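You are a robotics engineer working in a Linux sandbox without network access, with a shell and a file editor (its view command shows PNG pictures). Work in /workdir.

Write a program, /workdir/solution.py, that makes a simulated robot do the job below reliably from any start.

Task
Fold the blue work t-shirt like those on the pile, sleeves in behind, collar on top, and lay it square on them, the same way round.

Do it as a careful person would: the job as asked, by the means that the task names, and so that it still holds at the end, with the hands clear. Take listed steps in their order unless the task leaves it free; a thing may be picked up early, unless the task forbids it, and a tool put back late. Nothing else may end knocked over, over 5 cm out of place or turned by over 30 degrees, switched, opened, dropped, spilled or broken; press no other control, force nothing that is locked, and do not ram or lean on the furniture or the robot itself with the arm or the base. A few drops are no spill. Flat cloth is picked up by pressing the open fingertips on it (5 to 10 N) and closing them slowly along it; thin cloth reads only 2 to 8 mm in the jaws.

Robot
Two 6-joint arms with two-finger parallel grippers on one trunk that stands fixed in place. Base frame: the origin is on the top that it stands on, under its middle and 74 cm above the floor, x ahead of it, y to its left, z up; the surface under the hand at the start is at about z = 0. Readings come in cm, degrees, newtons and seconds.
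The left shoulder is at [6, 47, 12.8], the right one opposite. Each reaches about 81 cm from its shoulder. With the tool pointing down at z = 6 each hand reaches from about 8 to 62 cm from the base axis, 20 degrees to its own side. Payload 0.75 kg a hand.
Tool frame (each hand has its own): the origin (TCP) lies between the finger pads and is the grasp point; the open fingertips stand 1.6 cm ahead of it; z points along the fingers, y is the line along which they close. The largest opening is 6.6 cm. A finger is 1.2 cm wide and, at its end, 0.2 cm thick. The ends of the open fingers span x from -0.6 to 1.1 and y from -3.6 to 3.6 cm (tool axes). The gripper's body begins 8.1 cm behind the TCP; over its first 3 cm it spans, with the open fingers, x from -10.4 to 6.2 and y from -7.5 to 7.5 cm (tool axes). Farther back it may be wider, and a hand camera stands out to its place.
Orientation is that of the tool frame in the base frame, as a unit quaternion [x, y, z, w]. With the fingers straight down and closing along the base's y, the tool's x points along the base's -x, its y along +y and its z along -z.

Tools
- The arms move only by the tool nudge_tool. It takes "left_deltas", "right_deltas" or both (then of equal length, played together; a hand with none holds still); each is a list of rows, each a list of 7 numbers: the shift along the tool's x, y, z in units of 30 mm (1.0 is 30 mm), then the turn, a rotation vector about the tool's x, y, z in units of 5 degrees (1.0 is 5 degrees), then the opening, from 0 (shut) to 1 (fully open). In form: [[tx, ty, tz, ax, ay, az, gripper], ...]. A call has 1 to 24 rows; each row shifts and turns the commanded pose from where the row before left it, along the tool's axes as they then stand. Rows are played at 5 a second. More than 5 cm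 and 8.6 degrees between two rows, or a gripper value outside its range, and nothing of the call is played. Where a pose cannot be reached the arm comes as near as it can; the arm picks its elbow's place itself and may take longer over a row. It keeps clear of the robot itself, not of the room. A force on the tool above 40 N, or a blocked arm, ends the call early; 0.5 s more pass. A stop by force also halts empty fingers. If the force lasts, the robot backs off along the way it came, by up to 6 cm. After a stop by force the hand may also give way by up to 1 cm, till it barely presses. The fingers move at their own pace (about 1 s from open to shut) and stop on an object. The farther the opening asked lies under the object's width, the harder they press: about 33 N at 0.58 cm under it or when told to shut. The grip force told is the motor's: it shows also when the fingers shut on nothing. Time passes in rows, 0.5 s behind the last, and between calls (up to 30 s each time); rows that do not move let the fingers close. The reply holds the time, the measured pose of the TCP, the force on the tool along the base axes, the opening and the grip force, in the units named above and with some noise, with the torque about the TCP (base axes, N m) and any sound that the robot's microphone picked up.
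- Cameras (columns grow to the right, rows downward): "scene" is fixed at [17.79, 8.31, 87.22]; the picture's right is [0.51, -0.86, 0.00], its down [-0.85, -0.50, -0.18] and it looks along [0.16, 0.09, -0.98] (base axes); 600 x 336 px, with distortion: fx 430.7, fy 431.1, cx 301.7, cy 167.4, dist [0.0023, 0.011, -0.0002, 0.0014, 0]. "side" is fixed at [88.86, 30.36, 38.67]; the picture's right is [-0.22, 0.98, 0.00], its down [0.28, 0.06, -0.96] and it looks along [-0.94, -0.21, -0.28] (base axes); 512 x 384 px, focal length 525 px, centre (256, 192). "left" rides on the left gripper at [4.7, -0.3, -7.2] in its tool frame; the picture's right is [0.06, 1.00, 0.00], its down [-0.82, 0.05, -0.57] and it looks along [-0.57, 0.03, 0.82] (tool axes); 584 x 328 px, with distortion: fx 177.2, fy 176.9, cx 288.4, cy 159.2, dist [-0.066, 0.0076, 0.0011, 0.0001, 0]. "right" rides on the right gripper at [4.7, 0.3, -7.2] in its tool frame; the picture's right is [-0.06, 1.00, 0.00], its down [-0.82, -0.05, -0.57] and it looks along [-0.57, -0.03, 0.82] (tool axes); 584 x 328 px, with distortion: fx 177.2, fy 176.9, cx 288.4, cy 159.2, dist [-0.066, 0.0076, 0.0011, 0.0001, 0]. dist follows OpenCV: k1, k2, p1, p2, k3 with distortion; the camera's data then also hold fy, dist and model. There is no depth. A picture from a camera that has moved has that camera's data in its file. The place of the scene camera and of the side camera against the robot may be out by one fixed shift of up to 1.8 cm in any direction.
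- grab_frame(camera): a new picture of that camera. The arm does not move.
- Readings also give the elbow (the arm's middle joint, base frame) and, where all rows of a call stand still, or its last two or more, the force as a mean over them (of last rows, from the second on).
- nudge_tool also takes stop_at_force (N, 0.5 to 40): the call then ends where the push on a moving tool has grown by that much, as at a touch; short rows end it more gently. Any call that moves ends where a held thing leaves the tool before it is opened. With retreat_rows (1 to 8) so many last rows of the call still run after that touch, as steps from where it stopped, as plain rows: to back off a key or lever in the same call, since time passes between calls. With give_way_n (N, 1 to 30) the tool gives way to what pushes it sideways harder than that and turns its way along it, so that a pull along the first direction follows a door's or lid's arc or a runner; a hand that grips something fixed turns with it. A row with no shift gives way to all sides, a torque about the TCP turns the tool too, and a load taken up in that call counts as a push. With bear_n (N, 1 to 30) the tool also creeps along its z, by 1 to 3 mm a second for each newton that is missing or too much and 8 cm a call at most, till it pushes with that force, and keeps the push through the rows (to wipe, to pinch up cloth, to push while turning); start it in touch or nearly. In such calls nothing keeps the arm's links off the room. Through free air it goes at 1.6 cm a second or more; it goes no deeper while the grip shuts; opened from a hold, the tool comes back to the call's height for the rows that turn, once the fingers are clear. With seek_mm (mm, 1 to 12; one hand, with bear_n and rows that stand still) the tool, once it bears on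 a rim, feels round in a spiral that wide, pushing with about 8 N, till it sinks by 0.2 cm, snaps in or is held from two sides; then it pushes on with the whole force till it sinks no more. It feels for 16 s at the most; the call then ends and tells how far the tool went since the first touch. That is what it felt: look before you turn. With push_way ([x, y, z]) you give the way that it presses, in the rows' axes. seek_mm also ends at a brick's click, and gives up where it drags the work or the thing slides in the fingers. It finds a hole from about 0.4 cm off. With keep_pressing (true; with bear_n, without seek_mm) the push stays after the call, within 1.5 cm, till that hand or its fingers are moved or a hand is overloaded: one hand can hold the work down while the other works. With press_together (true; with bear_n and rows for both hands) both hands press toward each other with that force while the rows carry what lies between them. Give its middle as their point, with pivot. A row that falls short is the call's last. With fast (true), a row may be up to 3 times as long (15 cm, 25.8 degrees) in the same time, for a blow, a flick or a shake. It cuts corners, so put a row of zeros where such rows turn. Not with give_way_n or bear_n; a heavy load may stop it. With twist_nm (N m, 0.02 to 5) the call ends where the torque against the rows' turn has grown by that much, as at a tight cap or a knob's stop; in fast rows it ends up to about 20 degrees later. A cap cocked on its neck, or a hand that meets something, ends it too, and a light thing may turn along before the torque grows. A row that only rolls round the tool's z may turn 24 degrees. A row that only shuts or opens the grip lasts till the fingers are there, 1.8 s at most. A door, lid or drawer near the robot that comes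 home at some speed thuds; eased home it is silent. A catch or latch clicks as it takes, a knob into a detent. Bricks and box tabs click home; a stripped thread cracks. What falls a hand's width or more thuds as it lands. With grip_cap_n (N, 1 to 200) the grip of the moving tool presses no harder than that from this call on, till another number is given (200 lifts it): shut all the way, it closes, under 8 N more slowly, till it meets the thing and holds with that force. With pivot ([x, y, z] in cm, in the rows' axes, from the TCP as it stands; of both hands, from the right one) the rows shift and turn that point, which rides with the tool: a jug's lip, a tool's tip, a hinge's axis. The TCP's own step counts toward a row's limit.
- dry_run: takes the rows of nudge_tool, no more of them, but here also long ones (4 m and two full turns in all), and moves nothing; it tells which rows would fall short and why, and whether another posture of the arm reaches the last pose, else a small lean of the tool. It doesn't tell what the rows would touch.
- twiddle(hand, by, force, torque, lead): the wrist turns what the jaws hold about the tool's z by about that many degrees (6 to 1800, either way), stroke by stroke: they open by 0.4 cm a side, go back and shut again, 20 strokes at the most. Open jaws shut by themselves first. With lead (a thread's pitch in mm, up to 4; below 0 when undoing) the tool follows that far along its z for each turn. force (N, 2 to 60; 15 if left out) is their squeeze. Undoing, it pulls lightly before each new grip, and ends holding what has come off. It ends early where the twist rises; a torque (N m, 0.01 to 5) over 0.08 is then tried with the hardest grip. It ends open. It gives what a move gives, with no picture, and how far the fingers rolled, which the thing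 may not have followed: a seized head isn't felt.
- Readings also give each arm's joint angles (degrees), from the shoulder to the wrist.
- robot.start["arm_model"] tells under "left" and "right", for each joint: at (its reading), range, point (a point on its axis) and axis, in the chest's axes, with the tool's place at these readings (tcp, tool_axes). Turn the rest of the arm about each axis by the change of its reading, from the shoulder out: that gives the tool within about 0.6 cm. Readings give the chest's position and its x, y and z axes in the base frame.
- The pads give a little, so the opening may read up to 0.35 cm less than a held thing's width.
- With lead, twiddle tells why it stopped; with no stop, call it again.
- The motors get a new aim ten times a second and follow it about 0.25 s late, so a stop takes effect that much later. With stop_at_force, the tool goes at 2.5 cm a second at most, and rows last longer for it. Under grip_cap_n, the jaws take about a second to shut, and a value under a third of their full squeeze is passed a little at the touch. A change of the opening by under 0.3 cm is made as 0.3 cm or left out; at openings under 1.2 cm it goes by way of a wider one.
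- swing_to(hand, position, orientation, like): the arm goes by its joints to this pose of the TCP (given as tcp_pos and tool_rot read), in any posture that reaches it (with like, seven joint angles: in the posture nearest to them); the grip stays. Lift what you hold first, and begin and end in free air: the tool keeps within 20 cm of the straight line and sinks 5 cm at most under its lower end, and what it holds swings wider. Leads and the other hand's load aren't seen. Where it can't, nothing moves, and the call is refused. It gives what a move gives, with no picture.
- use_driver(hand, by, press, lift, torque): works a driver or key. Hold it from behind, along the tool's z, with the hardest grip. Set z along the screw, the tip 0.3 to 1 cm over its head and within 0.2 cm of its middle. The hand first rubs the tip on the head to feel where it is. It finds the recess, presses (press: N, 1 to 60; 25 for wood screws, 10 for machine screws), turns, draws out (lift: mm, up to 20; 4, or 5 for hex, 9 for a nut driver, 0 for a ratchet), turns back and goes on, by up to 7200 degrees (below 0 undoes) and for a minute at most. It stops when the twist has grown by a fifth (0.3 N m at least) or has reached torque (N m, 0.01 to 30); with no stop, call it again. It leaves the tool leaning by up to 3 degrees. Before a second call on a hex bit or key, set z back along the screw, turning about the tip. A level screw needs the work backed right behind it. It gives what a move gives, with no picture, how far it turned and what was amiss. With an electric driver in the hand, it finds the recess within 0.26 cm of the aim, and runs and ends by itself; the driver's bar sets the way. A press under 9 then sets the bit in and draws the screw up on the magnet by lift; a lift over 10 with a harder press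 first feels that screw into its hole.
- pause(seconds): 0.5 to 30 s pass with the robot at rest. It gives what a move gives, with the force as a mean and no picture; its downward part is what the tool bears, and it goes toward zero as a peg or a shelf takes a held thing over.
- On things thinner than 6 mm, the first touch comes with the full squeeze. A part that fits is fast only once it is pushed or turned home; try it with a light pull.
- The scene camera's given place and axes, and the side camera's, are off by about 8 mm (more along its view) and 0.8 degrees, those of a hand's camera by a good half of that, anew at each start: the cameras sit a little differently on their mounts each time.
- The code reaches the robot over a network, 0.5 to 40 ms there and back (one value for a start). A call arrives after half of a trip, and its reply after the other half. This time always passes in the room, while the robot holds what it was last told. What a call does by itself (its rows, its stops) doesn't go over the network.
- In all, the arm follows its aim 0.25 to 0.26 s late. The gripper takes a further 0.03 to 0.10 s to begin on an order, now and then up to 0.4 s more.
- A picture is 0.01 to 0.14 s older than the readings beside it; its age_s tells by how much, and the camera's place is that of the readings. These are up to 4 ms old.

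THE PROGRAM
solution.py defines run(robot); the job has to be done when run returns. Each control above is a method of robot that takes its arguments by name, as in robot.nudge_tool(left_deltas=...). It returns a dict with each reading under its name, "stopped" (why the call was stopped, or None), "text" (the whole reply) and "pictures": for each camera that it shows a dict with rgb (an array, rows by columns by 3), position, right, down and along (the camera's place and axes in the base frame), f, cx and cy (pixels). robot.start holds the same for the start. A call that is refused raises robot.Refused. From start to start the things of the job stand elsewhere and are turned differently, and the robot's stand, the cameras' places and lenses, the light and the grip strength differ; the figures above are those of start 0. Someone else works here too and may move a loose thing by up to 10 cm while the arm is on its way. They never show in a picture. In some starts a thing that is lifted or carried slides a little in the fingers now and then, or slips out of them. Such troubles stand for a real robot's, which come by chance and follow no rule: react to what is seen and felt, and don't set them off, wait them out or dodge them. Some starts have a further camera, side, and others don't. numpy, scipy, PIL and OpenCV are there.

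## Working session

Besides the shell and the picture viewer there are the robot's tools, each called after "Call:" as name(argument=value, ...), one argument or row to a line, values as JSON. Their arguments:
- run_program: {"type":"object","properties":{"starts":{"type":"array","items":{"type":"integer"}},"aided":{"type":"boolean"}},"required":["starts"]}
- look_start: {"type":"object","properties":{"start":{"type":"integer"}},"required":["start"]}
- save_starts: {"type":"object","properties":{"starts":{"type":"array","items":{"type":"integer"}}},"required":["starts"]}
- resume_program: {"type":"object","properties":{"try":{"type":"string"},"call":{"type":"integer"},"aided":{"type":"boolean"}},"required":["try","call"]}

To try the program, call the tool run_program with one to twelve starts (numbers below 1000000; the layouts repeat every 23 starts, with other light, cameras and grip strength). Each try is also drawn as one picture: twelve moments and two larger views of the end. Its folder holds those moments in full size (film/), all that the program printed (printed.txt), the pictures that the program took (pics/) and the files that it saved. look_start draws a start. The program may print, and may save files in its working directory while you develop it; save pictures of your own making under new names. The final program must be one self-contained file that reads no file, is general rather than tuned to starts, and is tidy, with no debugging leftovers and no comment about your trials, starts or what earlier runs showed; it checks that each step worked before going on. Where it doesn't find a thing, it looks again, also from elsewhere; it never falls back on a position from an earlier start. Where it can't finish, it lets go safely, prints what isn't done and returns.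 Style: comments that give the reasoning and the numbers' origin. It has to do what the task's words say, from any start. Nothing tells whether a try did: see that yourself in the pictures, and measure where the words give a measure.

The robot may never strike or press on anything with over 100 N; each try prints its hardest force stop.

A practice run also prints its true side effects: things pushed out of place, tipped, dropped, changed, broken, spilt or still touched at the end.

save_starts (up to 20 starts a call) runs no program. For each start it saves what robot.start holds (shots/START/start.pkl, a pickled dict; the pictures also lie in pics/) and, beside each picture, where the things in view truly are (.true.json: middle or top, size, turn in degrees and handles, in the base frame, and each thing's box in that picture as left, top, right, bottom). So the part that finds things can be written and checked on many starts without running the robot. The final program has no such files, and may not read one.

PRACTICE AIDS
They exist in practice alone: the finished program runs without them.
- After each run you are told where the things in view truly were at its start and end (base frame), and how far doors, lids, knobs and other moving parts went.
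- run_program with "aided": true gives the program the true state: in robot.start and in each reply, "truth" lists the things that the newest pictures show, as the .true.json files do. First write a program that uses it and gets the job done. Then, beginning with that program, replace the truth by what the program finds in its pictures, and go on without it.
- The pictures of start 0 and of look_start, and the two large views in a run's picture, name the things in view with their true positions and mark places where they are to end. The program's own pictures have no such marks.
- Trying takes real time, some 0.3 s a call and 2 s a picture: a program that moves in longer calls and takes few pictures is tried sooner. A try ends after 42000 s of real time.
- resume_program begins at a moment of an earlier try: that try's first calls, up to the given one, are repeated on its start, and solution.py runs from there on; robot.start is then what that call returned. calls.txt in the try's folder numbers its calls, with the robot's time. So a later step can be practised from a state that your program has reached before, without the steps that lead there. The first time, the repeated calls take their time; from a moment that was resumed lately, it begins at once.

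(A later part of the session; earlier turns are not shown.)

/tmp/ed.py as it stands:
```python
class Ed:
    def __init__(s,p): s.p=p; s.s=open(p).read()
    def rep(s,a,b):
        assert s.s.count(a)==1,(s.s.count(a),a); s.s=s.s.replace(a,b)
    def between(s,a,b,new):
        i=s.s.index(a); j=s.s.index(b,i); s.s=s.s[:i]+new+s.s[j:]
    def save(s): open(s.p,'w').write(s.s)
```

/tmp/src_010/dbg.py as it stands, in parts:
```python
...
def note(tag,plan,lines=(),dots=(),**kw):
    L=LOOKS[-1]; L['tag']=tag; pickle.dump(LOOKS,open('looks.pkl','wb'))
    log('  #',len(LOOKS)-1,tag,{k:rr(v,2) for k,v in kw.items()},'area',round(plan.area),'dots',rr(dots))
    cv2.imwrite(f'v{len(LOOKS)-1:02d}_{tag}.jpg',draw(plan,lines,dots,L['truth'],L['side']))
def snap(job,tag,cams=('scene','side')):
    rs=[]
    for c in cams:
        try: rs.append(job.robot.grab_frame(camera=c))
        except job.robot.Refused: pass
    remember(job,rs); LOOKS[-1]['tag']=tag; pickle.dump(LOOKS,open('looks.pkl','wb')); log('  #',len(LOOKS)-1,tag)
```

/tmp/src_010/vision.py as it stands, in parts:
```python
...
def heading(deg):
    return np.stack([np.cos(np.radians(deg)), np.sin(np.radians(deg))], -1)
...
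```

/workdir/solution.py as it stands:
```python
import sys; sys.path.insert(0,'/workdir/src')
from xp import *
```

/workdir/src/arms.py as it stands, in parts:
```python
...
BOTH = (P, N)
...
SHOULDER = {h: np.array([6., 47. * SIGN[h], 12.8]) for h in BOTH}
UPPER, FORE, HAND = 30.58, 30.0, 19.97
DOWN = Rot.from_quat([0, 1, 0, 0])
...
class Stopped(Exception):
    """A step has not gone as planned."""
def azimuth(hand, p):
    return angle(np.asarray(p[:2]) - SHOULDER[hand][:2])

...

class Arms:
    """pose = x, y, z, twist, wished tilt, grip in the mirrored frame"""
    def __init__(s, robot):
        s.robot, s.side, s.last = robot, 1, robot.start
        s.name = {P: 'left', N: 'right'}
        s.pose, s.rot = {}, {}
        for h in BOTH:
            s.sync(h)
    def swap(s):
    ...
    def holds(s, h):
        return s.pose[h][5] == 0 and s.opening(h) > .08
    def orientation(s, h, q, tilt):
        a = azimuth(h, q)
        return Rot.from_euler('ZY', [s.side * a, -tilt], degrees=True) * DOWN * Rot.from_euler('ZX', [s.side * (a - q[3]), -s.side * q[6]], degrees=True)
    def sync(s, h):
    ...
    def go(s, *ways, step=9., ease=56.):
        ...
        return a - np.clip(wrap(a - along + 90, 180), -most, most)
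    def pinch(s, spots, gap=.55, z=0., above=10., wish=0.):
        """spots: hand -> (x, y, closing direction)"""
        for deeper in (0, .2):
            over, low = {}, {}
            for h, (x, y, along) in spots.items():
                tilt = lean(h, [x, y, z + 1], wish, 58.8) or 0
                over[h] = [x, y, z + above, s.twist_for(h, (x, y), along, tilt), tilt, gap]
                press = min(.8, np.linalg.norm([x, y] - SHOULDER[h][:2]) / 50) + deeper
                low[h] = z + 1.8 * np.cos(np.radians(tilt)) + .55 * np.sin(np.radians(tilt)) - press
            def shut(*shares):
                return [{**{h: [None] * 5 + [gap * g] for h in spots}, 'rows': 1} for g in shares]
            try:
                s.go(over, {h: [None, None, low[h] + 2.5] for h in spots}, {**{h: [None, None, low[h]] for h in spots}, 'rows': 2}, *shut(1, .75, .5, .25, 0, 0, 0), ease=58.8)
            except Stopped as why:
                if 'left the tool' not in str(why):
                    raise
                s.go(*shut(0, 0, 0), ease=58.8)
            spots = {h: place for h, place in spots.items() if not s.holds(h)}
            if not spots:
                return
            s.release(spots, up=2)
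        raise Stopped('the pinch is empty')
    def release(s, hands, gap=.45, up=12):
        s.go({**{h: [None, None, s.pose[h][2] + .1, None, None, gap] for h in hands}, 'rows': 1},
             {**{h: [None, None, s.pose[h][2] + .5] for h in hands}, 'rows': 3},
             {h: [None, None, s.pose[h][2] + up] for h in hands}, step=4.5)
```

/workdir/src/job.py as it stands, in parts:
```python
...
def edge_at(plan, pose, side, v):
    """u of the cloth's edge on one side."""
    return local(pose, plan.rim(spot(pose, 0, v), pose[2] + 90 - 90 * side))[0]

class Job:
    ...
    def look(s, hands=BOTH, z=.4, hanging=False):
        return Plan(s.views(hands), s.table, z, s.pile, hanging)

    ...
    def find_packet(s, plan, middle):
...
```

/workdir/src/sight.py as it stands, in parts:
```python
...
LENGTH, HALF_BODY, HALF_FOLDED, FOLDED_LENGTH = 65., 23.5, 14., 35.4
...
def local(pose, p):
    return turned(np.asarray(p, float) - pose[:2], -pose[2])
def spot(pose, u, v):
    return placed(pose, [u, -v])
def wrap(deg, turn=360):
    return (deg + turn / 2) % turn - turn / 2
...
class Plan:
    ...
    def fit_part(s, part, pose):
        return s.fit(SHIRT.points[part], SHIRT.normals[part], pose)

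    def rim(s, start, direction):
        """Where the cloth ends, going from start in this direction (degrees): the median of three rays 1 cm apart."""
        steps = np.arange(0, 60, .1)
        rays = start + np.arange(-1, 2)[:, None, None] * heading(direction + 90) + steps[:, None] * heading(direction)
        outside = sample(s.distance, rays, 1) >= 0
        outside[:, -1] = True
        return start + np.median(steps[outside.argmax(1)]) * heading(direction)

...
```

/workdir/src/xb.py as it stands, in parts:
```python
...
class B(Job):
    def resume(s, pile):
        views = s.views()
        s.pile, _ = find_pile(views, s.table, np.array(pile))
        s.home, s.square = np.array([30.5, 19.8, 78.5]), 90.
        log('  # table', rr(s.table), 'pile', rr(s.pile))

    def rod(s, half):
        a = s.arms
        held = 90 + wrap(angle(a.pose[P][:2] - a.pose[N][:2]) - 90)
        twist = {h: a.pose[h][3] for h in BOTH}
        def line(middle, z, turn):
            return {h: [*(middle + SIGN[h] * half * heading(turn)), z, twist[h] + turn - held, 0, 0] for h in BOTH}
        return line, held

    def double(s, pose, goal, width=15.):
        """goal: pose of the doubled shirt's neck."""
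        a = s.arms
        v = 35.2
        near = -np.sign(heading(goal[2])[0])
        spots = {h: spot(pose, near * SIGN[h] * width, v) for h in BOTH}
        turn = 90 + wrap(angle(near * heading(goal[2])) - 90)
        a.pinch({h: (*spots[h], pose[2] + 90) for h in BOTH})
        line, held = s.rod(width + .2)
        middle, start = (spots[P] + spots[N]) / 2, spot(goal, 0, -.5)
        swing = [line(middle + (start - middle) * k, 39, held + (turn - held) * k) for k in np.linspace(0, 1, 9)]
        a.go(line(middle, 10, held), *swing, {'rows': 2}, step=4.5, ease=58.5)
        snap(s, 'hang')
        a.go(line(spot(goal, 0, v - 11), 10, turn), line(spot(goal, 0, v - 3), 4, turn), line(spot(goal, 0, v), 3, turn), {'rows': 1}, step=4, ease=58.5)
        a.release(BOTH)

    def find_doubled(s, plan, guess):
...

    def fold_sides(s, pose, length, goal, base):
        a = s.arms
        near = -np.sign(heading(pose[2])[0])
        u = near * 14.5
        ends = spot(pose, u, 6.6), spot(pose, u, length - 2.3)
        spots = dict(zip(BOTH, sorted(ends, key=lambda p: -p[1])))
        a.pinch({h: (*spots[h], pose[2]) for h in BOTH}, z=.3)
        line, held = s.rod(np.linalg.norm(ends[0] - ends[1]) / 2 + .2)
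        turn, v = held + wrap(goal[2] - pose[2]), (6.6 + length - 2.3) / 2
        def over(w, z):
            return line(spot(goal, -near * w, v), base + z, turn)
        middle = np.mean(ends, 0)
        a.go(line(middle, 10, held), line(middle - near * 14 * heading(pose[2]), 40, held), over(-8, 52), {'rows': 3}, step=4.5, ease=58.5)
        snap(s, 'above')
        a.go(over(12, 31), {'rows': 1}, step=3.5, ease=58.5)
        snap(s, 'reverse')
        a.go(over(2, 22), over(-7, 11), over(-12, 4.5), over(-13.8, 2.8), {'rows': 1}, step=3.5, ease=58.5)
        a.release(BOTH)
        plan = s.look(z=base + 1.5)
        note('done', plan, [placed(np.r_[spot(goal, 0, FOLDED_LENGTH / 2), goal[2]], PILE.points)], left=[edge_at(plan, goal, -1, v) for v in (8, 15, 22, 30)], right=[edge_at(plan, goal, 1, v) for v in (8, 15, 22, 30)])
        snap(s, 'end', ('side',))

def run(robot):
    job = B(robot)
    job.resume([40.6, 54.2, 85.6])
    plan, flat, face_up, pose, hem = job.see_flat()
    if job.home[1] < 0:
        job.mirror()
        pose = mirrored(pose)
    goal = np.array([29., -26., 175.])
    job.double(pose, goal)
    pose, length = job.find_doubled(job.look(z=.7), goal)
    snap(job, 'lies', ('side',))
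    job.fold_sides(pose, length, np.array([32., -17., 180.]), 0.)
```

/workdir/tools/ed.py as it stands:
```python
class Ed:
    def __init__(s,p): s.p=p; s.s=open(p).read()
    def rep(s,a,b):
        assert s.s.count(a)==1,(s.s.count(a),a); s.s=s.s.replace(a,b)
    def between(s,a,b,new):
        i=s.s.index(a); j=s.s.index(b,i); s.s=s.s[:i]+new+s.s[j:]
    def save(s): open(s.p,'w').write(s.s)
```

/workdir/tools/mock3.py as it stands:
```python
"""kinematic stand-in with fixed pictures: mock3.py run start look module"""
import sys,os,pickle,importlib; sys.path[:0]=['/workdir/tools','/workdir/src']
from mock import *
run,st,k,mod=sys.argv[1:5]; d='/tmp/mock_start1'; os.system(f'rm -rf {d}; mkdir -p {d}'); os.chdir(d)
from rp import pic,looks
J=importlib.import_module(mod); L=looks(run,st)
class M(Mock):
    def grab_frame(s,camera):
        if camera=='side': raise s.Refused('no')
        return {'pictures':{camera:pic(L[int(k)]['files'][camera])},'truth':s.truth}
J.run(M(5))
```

View /workdir/out/a.png

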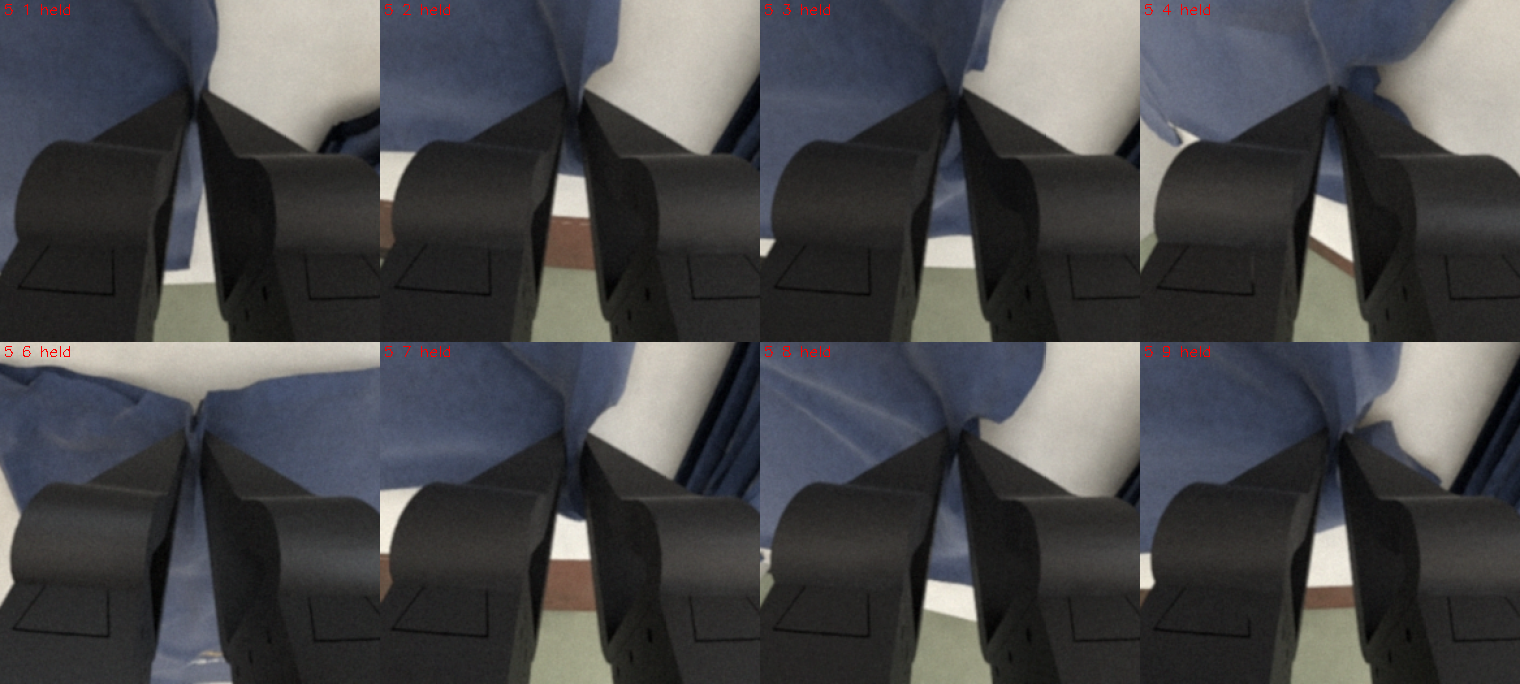

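```bash
cd /workdir; python3 - <<'E'
import sys; sys.path.insert(0,'tools')
from ed import Ed
e=Ed('src/arms.py')
e.rep("Rot.from_euler('ZY', [s.side * a, -tilt], degrees=True) * DOWN * Rot.from_euler('ZX', [s.side * (a - q[3]), -s.side * q[6]], degrees=True)",
      "Rot.from_euler('ZXY', [s.side * a, s.side * q[6], -tilt], degrees=True) * DOWN * Rot.from_euler('z', s.side * (a - q[3]), degrees=True)")
e.between("    def pinch(s","    def release(s",'''    def pinch(s, spots, gap=.55, z=0., above=10., wish=0.):
        """spots: hand -> (x, y, closing direction[, shift while closing])"""
        for deeper in (0, .2):
            def at(share, up=0.):
                way = {}
                for h, (x, y, along, *shift) in spots.items():
                    (twist, tilt, sideways), pitch = stance(h, [x, y, z + 1], along, wish)
                    press = min(.8, np.linalg.norm([x, y] - SHOULDER[h][:2]) / 50) + deeper
                    place = np.array([x, y]) + (1 - share) * sum(shift) * heading(along)
                    way[h] = [*place, z + up + heading(pitch) @ [1.8, .7] - press, twist, tilt, gap * share, sideways]
                return way
            def shut(*shares):
                return [{**at(share), 'rows': 1} for share in shares]
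            try:
                s.go(at(1, above), at(1, 2.5), {**at(1), 'rows': 2}, *shut(*np.linspace(1, 0, 2 + round(5 * gap)), 0, 0), ease=58.8)
            except Stopped as why:
                if 'left the tool' not in str(why):
                    raise
                s.go(*shut(0, 0, 0), ease=58.8)
            spots = {h: place for h, place in spots.items() if not s.holds(h)}
            if not spots:
                return
            s.release(spots, up=2)
        raise Stopped('the pinch is empty')
''')
e.rep("class Arms:",'''def stance(hand, p, along, wish=0.):
    """Twist, tilt and sideways lean that put both fingertips level on p and close them as nearly along `along` as the reach allows; also the pitch."""
    a = azimuth(hand, p)
    place = np.array([np.linalg.norm(np.asarray(p[:2]) - SHOULDER[hand][:2]), 0, p[2] - SHOULDER[hand][2]])
    for off in wrap(along - a - 90, 180) * np.linspace(1, 0, 10):
        for pitch in np.arange(wish, 33 if off else 60):
            turn = Rot.from_euler('ZY', [off, -pitch], degrees=True)
            if np.linalg.norm(place + turn.apply([0, 0, HAND])) < 58.6:
                sideways, tilt, twist = turn.as_euler('XYZ', degrees=True)
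                return (a + twist, -tilt, sideways), pitch
    raise Stopped('out of reach')

class Arms:''')
e.save()
e=Ed('src/xb.py')
e.rep("twist[h] + turn - held, 0, 0] for","twist[h] + turn - held, 0, 0, 0] for")
e.rep("def double(s, pose, goal, width=15.):","def double(s, pose, goal, width=21.8):")
e.rep("        a.pinch({h: (*spots[h], pose[2] + 90) for h in BOTH})\n",'''        a.pinch({N: (*spots[N], pose[2] + 90)}, gap=.9)
        spots = {h: p + [4, -5] for h, p in spots.items()}
        a.go({N: [*spots[N], 2.5]}, step=2, ease=58.8)
        plan = s.look([P])
        spots[P] = plan.rim(spots[P] + [10, 1.], 180) + [1.7, 0]
        note('tuck', plan, dots=[spots[P]])
        a.pinch({P: (*spots[P], pose[2] + 90)}, gap=.9)
''')
e.rep("v = 35.2","v = 34.6")
e.between("        ends = spot(pose, u, 6.6)","        def over",'''        top = plan.rim(spot(pose, u, 14), pose[2] + 90)
        ends = top - 2.2 * heading(pose[2] + 90), spot(pose, u, length - 2.)
        a.pinch({N: (*ends[0], pose[2] - 90, 2.), P: (*ends[1], pose[2])}, gap=.95, z=.1)
        ends = a.pose[N][:2].copy(), a.pose[P][:2].copy()
        line, held = s.rod(np.linalg.norm(ends[0] - ends[1]) / 2 + .4)
        turn, v = held + wrap(goal[2] - pose[2]), -local(pose, np.mean(ends, 0))[1]
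''')
e.rep("def fold_sides(s, pose,","def fold_sides(s, plan, pose,")
e.between("def run(robot):","    plan, flat","""    def across(s, pose):
        a = s.arms
        plan = s.look(z=.7)
        top, share = plan.fit_part((np.abs(U) < 11.5) & (V < 12), pose)
        pose[:2] = top[:2]
        v = FOLDED_LENGTH + .8
        sides = dict(zip(BOTH, (1, -1)))
        spots = {h: spot(pose, edge_at(plan, pose, side, v) - 2.2 * side, v) for h, side in sides.items()}
        note('strip', plan, dots=list(spots.values()))
        a.pinch({h: (*spots[h], pose[2] + 90 + 90 * side, 2.5) for h, side in sides.items()}, z=.1, gap=.95)
        middle = (spots[P] + spots[N]) / 2
        line, held = s.rod(np.linalg.norm(a.pose[P][:2] - a.pose[N][:2]) / 2 + .5)
        swing = [line(middle + (np.array([36, -12]) - middle) * k, 41, held + wrap(90 - held) * k) for k in (.25, .5, .75, 1)]
        a.go(line(middle, 41, held), *swing, line(np.array([54, -19]), 39, 90), {'rows': 3}, step=4.5)
        snap(s, 'hang')
        a.go(line(np.array([21, -19]), 6.5, 90), line(np.array([15, -19]), 3, 90), {'rows': 1}, step=4)
        a.release(BOTH, gap=.7)
        s.find_packet(s.look(z=1.5), np.array([30, -19]))
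        snap(s, 'lies', ('side',))

def run(robot):
    job = B(robot)
    job.resume([40.6, 54.2, 85.6])
    if robot.start['time'] > 110:
        return job.across(np.array([29., -36., 180.]))
""")
e.rep("    pose, length = job.find_doubled(job.look(z=.7), goal)","    plan = job.look(z=.7)\n    pose, length = job.find_doubled(plan, goal)")
e.rep("job.fold_sides(pose,","job.fold_sides(plan, pose,")
e.rep("goal = np.array([29., -26., 175.])","goal = np.array([31.5, -27., 175.])")
e.save()
E
echo "import sys; sys.path.insert(0,'/workdir/src')
from xb import *" > solution.py;  python3 tools/mock3.py 013 5 7 xb; sed 's/ w=[0-9]*//;s/ e\[[^]]*\] F\[[^]]*\]//g' /tmp/mock_start1/log.txt | grep -v truth | cut -c1-200 | sed -n '5,18p'; sed -i "s/^J.run(M(5))/r=M(5); r.start['time']=float((sys.argv+[0])[5]); J.run(r)/" tools/mock3.py;  python3 tools/mock3.py 013 5 9 xb 120; sed 's/ w=[0-9]*//;s/ e\[[^]]*\] F\[[^]]*\]//g' /tmp/mock_start1/log.txt | grep -v truth | cut -c1-200 | sed -n '3,8p'
```

```text
t=5.8 n=18 N[49.9, -2.0, 1.1, -2.9] t21 o0.25
t=7.1 n=4 N[53.9, -7.0, 2.5, -2.9] t21 o0.25
  # 2 tuck {} area 2963 dots [[8.3, -5.3]]
t=11.4 n=19 P[8.3, -5.3, 1.0, -1.0] t0 o0.25
t=15.9 n=20 P[9.5, -25.6, 39.0, -3.8] t86 o0.25 N[53.4, -29.4, 39.0, -5.7] t32 o0.25
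  # 3 hang
t=19.4 n=15 P[12.6, 9.4, 3.0, -3.8] t0 o0.25 N[56.4, 5.6, 3.0, -5.7] t44 o0.25
t=21.3 n=7 P[12.6, 9.4, 15.0, -3.8] t0 o2.97 N[56.4, 5.6, 15.0, -5.7] t57 o2.97
t=23.6 n=9 P[30.0, 50.0, 40.0, -90.0] t4 o6.6 N[30.0, -50.0, 40.0, 90.0] t4 o6.6
  # 4 doubled {'pose': [27.56, -36.21, 177.54], 'top': 177.04, 'share': 0.96, 'length': 66.72, 'left': [-27.4, -53.4, -21.2], 'right': [19.5, 20.9, 24.4]} area 2996 dots []
  # 5 lies
t=27.5 n=17 P[15.8, 29.1, 1.5, -92.5] t0 o0.25 N[13.4, -28.5, 1.5, -2.5] t0 o0.25
t=31.8 n=19 P[24.0, 48.1, 52.0, -90.0] t32 o0.25 N[24.0, -10.3, 52.0, 0.0] t47 o0.25
  # 6 above
  # 1 strip {} area 1859 dots [[17.4, -0.1], [40.4, -0.1]]
t=6.0 n=19 P[19.9, -0.1, 1.1, -90.0] t0 o0.25 N[37.9, -0.1, 1.1, 90.0] t1 o0.25
t=11.3 n=25 P[53.8, -9.3, 38.9, -180.0] t92 o0.25 N[54.0, -28.5, 39.0, 0.0] t40 o0.25
t=12.0 n=25 P[53.8, -9.3, 38.9, -180.0] t92 o0.25 N[54.0, -28.5, 39.0, 0.0] t40 o0.25
  # 2 hang
t=15.5 n=15 P[15.0, -9.5, 3.0, -180.0] t4 o0.25 N[15.0, -28.5, 3.0, 0.0] t0 o0.25
```

```bash
cd /workdir; cat solution.py; wc -l src/*.py; cat src/xb.py
```

```text
import sys; sys.path.insert(0,'/workdir/src')
from xb import *
  166 src/arms.py
   42 src/dbg.py
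  448 src/job.py
  128 src/motion.py
  163 src/sight.py
  146 src/vision.py
  107 src/xb.py
   98 src/xlib.py
   35 src/xp.py
 1333 total
from job import *

class B(Job):
    def resume(s, pile):
        views = s.views()
        s.pile, _ = find_pile(views, s.table, np.array(pile))
        s.home, s.square = np.array([30.5, 19.8, 78.5]), 90.
        log('  # table', rr(s.table), 'pile', rr(s.pile))

    def rod(s, half):
        a = s.arms
        held = 90 + wrap(angle(a.pose[P][:2] - a.pose[N][:2]) - 90)
        twist = {h: a.pose[h][3] for h in BOTH}
        def line(middle, z, turn):
            return {h: [*(middle + SIGN[h] * half * heading(turn)), z, twist[h] + turn - held, 0, 0, 0] for h in BOTH}
        return line, held

    def double(s, pose, goal, width=21.8):
        """goal: pose of the doubled shirt's neck."""
        a = s.arms
        v = 34.6
        near = -np.sign(heading(goal[2])[0])
        spots = {h: spot(pose, near * SIGN[h] * width, v) for h in BOTH}
        turn = 90 + wrap(angle(near * heading(goal[2])) - 90)
        a.pinch({N: (*spots[N], pose[2] + 90)}, gap=.9)
        spots = {h: p + [4, -5] for h, p in spots.items()}
        a.go({N: [*spots[N], 2.5]}, step=2, ease=58.8)
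        plan = s.look([P])
        spots[P] = plan.rim(spots[P] + [10, 1.], 180) + [1.7, 0]
        note('tuck', plan, dots=[spots[P]])
        a.pinch({P: (*spots[P], pose[2] + 90)}, gap=.9)
        line, held = s.rod(width + .2)
        middle, start = (spots[P] + spots[N]) / 2, spot(goal, 0, -.5)
        swing = [line(middle + (start - middle) * k, 39, held + (turn - held) * k) for k in np.linspace(0, 1, 9)]
        a.go(line(middle, 10, held), *swing, {'rows': 2}, step=4.5, ease=58.5)
        snap(s, 'hang')
        a.go(line(spot(goal, 0, v - 11), 10, turn), line(spot(goal, 0, v - 3), 4, turn), line(spot(goal, 0, v), 3, turn), {'rows': 1}, step=4, ease=58.5)
        a.release(BOTH)

    def find_doubled(s, plan, guess):
        ends = [plan.rim(spot(guess, u, 20), guess[2] - 90) for u in (-9, 9)]
        pose = np.r_[guess[:2], angle(ends[1] - ends[0])]
        top, share = plan.fit_part((np.abs(U) < 11.5) & (V < 7), pose)
        pose[:2] = top[:2]
        length = -local(pose, np.mean(ends, 0))[1]
        sides = [[edge_at(plan, pose, side, v) for v in (10, 20, length - 4)] for side in (-1, 1)]
        note('doubled', plan, [placed(top, SHIRT.points[V < 30])], pose=pose, top=top[2], share=share, length=length, left=sides[0], right=sides[1])
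        return pose, length

    def fold_sides(s, plan, pose, length, goal, base):
        a = s.arms
        near = -np.sign(heading(pose[2])[0])
        u = near * 14.5
        top = plan.rim(spot(pose, u, 14), pose[2] + 90)
        ends = top - 2.2 * heading(pose[2] + 90), spot(pose, u, length - 2.)
        a.pinch({N: (*ends[0], pose[2] - 90, 2.), P: (*ends[1], pose[2])}, gap=.95, z=.1)
        ends = a.pose[N][:2].copy(), a.pose[P][:2].copy()
        line, held = s.rod(np.linalg.norm(ends[0] - ends[1]) / 2 + .4)
        turn, v = held + wrap(goal[2] - pose[2]), -local(pose, np.mean(ends, 0))[1]
        def over(w, z):
            return line(spot(goal, -near * w, v), base + z, turn)
        middle = np.mean(ends, 0)
        a.go(line(middle, 10, held), line(middle - near * 14 * heading(pose[2]), 40, held), over(-8, 52), {'rows': 3}, step=4.5, ease=58.5)
        snap(s, 'above')
        a.go(over(12, 31), {'rows': 1}, step=3.5, ease=58.5)
        snap(s, 'reverse')
        a.go(over(2, 22), over(-7, 11), over(-12, 4.5), over(-13.8, 2.8), {'rows': 1}, step=3.5, ease=58.5)
        a.release(BOTH)
        plan = s.look(z=base + 1.5)
        note('done', plan, [placed(np.r_[spot(goal, 0, FOLDED_LENGTH / 2), goal[2]], PILE.points)], left=[edge_at(plan, goal, -1, v) for v in (8, 15, 22, 30)], right=[edge_at(plan, goal, 1, v) for v in (8, 15, 22, 30)])
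        snap(s, 'end', ('side',))

    def across(s, pose):
        a = s.arms
        plan = s.look(z=.7)
        top, share = plan.fit_part((np.abs(U) < 11.5) & (V < 12), pose)
        pose[:2] = top[:2]
        v = FOLDED_LENGTH + .8
        sides = dict(zip(BOTH, (1, -1)))
        spots = {h: spot(pose, edge_at(plan, pose, side, v) - 2.2 * side, v) for h, side in sides.items()}
        note('strip', plan, dots=list(spots.values()))
        a.pinch({h: (*spots[h], pose[2] + 90 + 90 * side, 2.5) for h, side in sides.items()}, z=.1, gap=.95)
        middle = (spots[P] + spots[N]) / 2
        line, held = s.rod(np.linalg.norm(a.pose[P][:2] - a.pose[N][:2]) / 2 + .5)
        swing = [line(middle + (np.array([36, -12]) - middle) * k, 41, held + wrap(90 - held) * k) for k in (.25, .5, .75, 1)]
        a.go(line(middle, 41, held), *swing, line(np.array([54, -19]), 39, 90), {'rows': 3}, step=4.5)
        snap(s, 'hang')
        a.go(line(np.array([21, -19]), 6.5, 90), line(np.array([15, -19]), 3, 90), {'rows': 1}, step=4)
        a.release(BOTH, gap=.7)
        s.find_packet(s.look(z=1.5), np.array([30, -19]))
        snap(s, 'lies', ('side',))

def run(robot):
    job = B(robot)
    job.resume([40.6, 54.2, 85.6])
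    if robot.start['time'] > 110:
        return job.across(np.array([29., -36., 180.]))
    plan, flat, face_up, pose, hem = job.see_flat()
    if job.home[1] < 0:
        job.mirror()
        pose = mirrored(pose)
    goal = np.array([31.5, -27., 175.])
    job.double(pose, goal)
    plan = job.look(z=.7)
    pose, length = job.find_doubled(plan, goal)
    snap(job, 'lies', ('side',))
    job.fold_sides(plan, pose, length, np.array([32., -17., 180.]), 0.)
```

```bash
cd /workdir; cat src/arms.py
```

```text
from sight import *
import time  # DBG
from dbg import *  # DBG

P, N = 'P', 'N'
BOTH = (P, N)
SIGN = {P: 1, N: -1}
SHOULDER = {h: np.array([6., 47. * SIGN[h], 12.8]) for h in BOTH}
UPPER, FORE, HAND = 30.58, 30.0, 19.97
DOWN = Rot.from_quat([0, 1, 0, 0])
OUT = 'outward'
MIRROR = np.array([1, -1, 1, -1, 1, 1, -1])

class Stopped(Exception):
    """A step has not gone as planned."""

def azimuth(hand, p):
    return angle(np.asarray(p[:2]) - SHOULDER[hand][:2])

def lean(hand, p, wish=0., ease=56.):
    """Outward tilt nearest to wish with which the hand reaches p; None if none does."""
    t = np.arange(-30., 135., .5)
    r = np.hypot(*(np.asarray(p[:2]) - SHOULDER[hand][:2])) - HAND * np.sin(np.radians(t))
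    z = p[2] - SHOULDER[hand][2] + HAND * np.cos(np.radians(t))
    d = np.hypot(r, z)
    c = np.clip(d, 5, UPPER + FORE - 1e-6)
    upper = np.degrees(np.arctan2(r, z) - np.arccos((UPPER**2 + c * c - FORE**2) / (2 * UPPER * c)))
    bend = 180 - np.degrees(np.arccos((UPPER**2 + FORE**2 - c * c) / (2 * UPPER * FORE)))
    wrist = 180 - upper - bend - t
    ok = (d < 59.6) & (wrist > 12) & (wrist < 120) & (upper < 79) & (r > 5)
    if not ok.any():
        return None
    cost = np.abs(t - wish) + 3 * np.maximum(d - ease, 0)**2 + .05 * np.maximum(35 - wrist, 0)**2
    return float(t[np.argmin(np.where(ok, cost, np.inf))])

def can_pinch(hand, p, most=38):
    tilt = lean(hand, [p[0], p[1], 1], 0, 58.8)
    return tilt is not None and tilt <= most and np.linalg.norm(p[:2] - SHOULDER[hand][:2]) > 16 and np.linalg.norm(p[:2]) > 11

def stance(hand, p, along, wish=0.):
    """Twist, tilt and sideways lean that put both fingertips level on p and close them as nearly along `along` as the reach allows; also the pitch."""
    a = azimuth(hand, p)
    place = np.array([np.linalg.norm(np.asarray(p[:2]) - SHOULDER[hand][:2]), 0, p[2] - SHOULDER[hand][2]])
    for off in wrap(along - a - 90, 180) * np.linspace(1, 0, 10):
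        for pitch in np.arange(wish, 33 if off else 60):
            turn = Rot.from_euler('ZY', [off, -pitch], degrees=True)
            if np.linalg.norm(place + turn.apply([0, 0, HAND])) < 58.6:
                sideways, tilt, twist = turn.as_euler('XYZ', degrees=True)
                return (a + twist, -tilt, sideways), pitch
    raise Stopped('out of reach')

class Arms:
    """pose = x, y, z, twist, wished tilt, grip in the mirrored frame"""
    def __init__(s, robot):
        s.robot, s.side, s.last = robot, 1, robot.start
        s.name = {P: 'left', N: 'right'}
        s.pose, s.rot = {}, {}
        for h in BOTH:
            s.sync(h)
    def swap(s):
        s.side = -s.side
        s.name, s.rot = ({P: d[N], N: d[P]} for d in (s.name, s.rot))
        s.pose = {P: s.pose[N] * MIRROR, N: s.pose[P] * MIRROR}
    def mirror(s, p):
        return np.array(p, float) * [1, s.side, 1]
    def at(s, h):
        return s.mirror(s.last[s.name[h] + '_tcp_pos'])
    def opening(s, h):
        return s.last[s.name[h] + '_opening']
    def holds(s, h):
        return s.pose[h][5] == 0 and s.opening(h) > .08
    def orientation(s, h, q, tilt):
        a = azimuth(h, q)
        return Rot.from_euler('ZXY', [s.side * a, s.side * q[6], -tilt], degrees=True) * DOWN * Rot.from_euler('z', s.side * (a - q[3]), degrees=True)
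    def sync(s, h):
        s.rot[h] = R = Rot.from_quat(s.last[s.name[h] + '_tool_rot'])
        p = s.at(h)
        a = azimuth(h, p)
        z = s.mirror(R.apply([0, 0, 1]))
        tilt = np.degrees(np.arctan2(z[:2] @ heading(a), -z[2]))
        roll = s.side * np.degrees((s.orientation(h, [*p, a, 0, 0, 0], tilt).inv() * R).as_rotvec()[2])
        s.pose[h] = np.r_[p, a - roll, 0., min(1., s.opening(h) / 6.6) if s.opening(h) > 1.2 else 0., 0.]
    def reachable(s, h, q, ease):
        q = q.copy()
        q[3] = np.clip(q[3], azimuth(h, q) - 160, azimuth(h, q) + 160)
        for _ in range(120):
            tilt = lean(h, q, q[4], ease)
            if tilt is not None:
                return q, tilt
            d = q[:3] - SHOULDER[h]
            q[:3] += -.3 * unit(d) if np.linalg.norm(d) > 62 else .3 * unit(d * [1, 1, 0])
        raise Stopped('out of reach')
    def go(s, *ways, step=9., ease=56.):
        hands = [h for h in BOTH if any(h in w for w in ways)]
        cur = {h: s.pose[h].copy() for h in hands}
        rows, poses, fast = {h: [] for h in hands}, [], False
        pos, rot = {h: s.pose[h][:3].copy() for h in hands}, {h: s.rot[h] for h in hands}
        for w in ways:
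            goal = {h: cur[h].copy() for h in hands}
            for h in hands:
                for i, v in enumerate(w.get(h, ())):
                    if v is not None:
                        goal[h][i] = azimuth(h, goal[h]) if v is OUT else v
            n = w.get('rows') or int(np.ceil(max(1, *[np.linalg.norm(goal[h][:3] - cur[h][:3]) / w.get('step', step) for h in hands])))
            for k in range(1, n + 1):
                aim = {}
                for h in hands:
                    q, tilt = s.reachable(h, cur[h] + (goal[h] - cur[h]) * k / n, ease)
                    aim[h] = q, s.orientation(h, q, tilt)
                    if k == n and np.linalg.norm(q[:3]-goal[h][:3])>.5: log('   clipped',h,rr(goal[h][:3]),rr(q[:3]))  # DBG
                turn = {h: (rot[h].inv() * aim[h][1]).as_rotvec() for h in hands}
                parts = int(np.ceil(max(1, *[max(np.degrees(np.linalg.norm(turn[h])) / 22, np.linalg.norm(aim[h][0][:3] - pos[h]) / 14) for h in hands])))
                shift = {h: (aim[h][0][:3] - pos[h]) / parts for h in hands}
                for _ in range(parts):
                    for h in hands:
                        rv = turn[h] / parts
                        rows[h].append([float(v) for v in (*rot[h].inv().apply(s.mirror(shift[h])) / 3, *np.degrees(rv) / 5, np.clip(aim[h][0][5], 0, 1))])
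                        fast |= bool(np.linalg.norm(shift[h]) > 4.95 or np.degrees(np.linalg.norm(rv)) > 8.5)
                        pos[h], rot[h] = pos[h] + shift[h], rot[h] * Rot.from_rotvec(rv)
                    poses.append({h: (np.r_[pos[h], aim[h][0][3:]], rot[h]) for h in hands})
            cur = goal
        for i in range(0, len(poses), 24):
            try:
                s.last = s.robot.nudge_tool(**{s.name[h] + '_deltas': rows[h][i:i + 24] for h in hands}, fast=fast)
            except s.robot.Refused as refusal:
                raise Stopped(str(refusal))
            for h, (q, R) in poses[min(i + 24, len(poses)) - 1].items():
                s.pose[h], s.rot[h] = q, R
            log_move(s, hands, len(poses))  # DBG
            if s.last['stopped'] or 'out of reach' in s.last['text']:
                for h in hands:
                    s.sync(h)
                raise Stopped(s.last['stopped'] or 'a row fell short')
    def twist_for(s, h, p, along, tilt):
        """twist that closes the fingers along the given direction (deg), as far as the tilt allows"""
        a = azimuth(h, p)
        most = 90 if tilt < 7 else np.degrees(np.arcsin(7 / tilt))
        return a - np.clip(wrap(a - along + 90, 180), -most, most)
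    def pinch(s, spots, gap=.55, z=0., above=10., wish=0.):
        """spots: hand -> (x, y, closing direction[, shift while closing])"""
        for deeper in (0, .2):
            def at(share, up=0.):
                way = {}
                for h, (x, y, along, *shift) in spots.items():
                    (twist, tilt, sideways), pitch = stance(h, [x, y, z + 1], along, wish)
                    press = min(.8, np.linalg.norm([x, y] - SHOULDER[h][:2]) / 50) + deeper
                    place = np.array([x, y]) + (1 - share) * sum(shift) * heading(along)
                    way[h] = [*place, z + up + heading(pitch) @ [1.8, .7] - press, twist, tilt, gap * share, sideways]
                return way
            def shut(*shares):
                return [{**at(share), 'rows': 1} for share in shares]
            try:
                s.go(at(1, above), at(1, 2.5), {**at(1), 'rows': 2}, *shut(*np.linspace(1, 0, 2 + round(5 * gap)), 0, 0), ease=58.8)
            except Stopped as why:
                if 'left the tool' not in str(why):
                    raise
                s.go(*shut(0, 0, 0), ease=58.8)
            spots = {h: place for h, place in spots.items() if not s.holds(h)}
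            if not spots:
                return
            s.release(spots, up=2)
        raise Stopped('the pinch is empty')
    def release(s, hands, gap=.45, up=12):
        s.go({**{h: [None, None, s.pose[h][2] + .1, None, None, gap] for h in hands}, 'rows': 1},
             {**{h: [None, None, s.pose[h][2] + .5] for h in hands}, 'rows': 3},
             {h: [None, None, s.pose[h][2] + up] for h in hands}, step=4.5)
```

Call:
resume_program(
  try="013_start5",
  call=48,
  aided=true,
)

```text
start 5: the program ran to its end; ended at 137 s after 35 calls; force stops 0; side effects: tee pile was pushed out of place; picture: runs/016_start5/film.png
truly, at the start (base frame, cm): blue work t-shirt middle [39.6, -20.9, 4.4], its own corners (two of the hem, then the upper outer ends) [[37.7, -27.6, 0.1], [46.3, -8.4, 0.8], [47.4, -18.6, 0.1], [44.8, -21.6, 0.1]], the middle of its top edge [49.1, -17.6, 0.1], 14% lying open; folded blue t-shirt middle [31.1, 20.2, 4.9], turned 78.0 degrees; folded blue t-shirt middle [30.0, 20.1, 2.9], turned 79.0 degrees; folded blue t-shirt middle [30.7, 20.3, 0.9], turned 76.0 degrees
truly, at the end (base frame, cm): blue work t-shirt middle [30.7, 3.1, 1.3], its own corners (two of the hem, then the upper outer ends) [[37.0, -12.1, 0.2], [17.7, -13.0, 0.2], [30.9, 4.7, 0.1], [30.9, -3.7, 0.1]], the middle of its top edge [28.4, -12.4, 1.2], 30% lying open; folded blue t-shirt middle [41.4, 54.0, 4.9], turned 84.0 degrees; folded blue t-shirt middle [39.6, 54.0, 2.9], turned 86.0 degrees; folded blue t-shirt middle [40.2, 54.9, 0.9], turned 83.0 degrees
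```

Call:
resume_program(
  try="013_start5",
  call=64,
  aided=true,
)

```text
start 5: the program ran to its end; ended at 139 s after 18 calls; force stops 0; side effects: tee pile was pushed out of place; picture: runs/017_start5/film.png
truly, at the start (base frame, cm): blue work t-shirt middle [39.6, -20.9, 4.4], its own corners (two of the hem, then the upper outer ends) [[37.7, -27.6, 0.1], [46.3, -8.4, 0.8], [47.4, -18.6, 0.1], [44.8, -21.6, 0.1]], the middle of its top edge [49.1, -17.6, 0.1], 14% lying open; folded blue t-shirt middle [31.1, 20.2, 4.9], turned 78.0 degrees; folded blue t-shirt middle [30.0, 20.1, 2.9], turned 79.0 degrees; folded blue t-shirt middle [30.7, 20.3, 0.9], turned 76.0 degrees
truly, at the end (base frame, cm): blue work t-shirt middle [28.2, -18.6, 1.5], its own corners (two of the hem, then the upper outer ends) [[42.4, -26.5, 0.2], [40.1, -6.2, 1.1], [37.7, -18.5, 2.3], [38.5, -24.8, 0.3]], the middle of its top edge [41.7, -24.2, 0.2], 28% lying open; folded blue t-shirt middle [41.4, 54.0, 4.9], turned 84.0 degrees; folded blue t-shirt middle [39.6, 54.0, 2.9], turned 86.0 degrees; folded blue t-shirt middle [40.2, 54.9, 0.9], turned 83.0 degrees
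```

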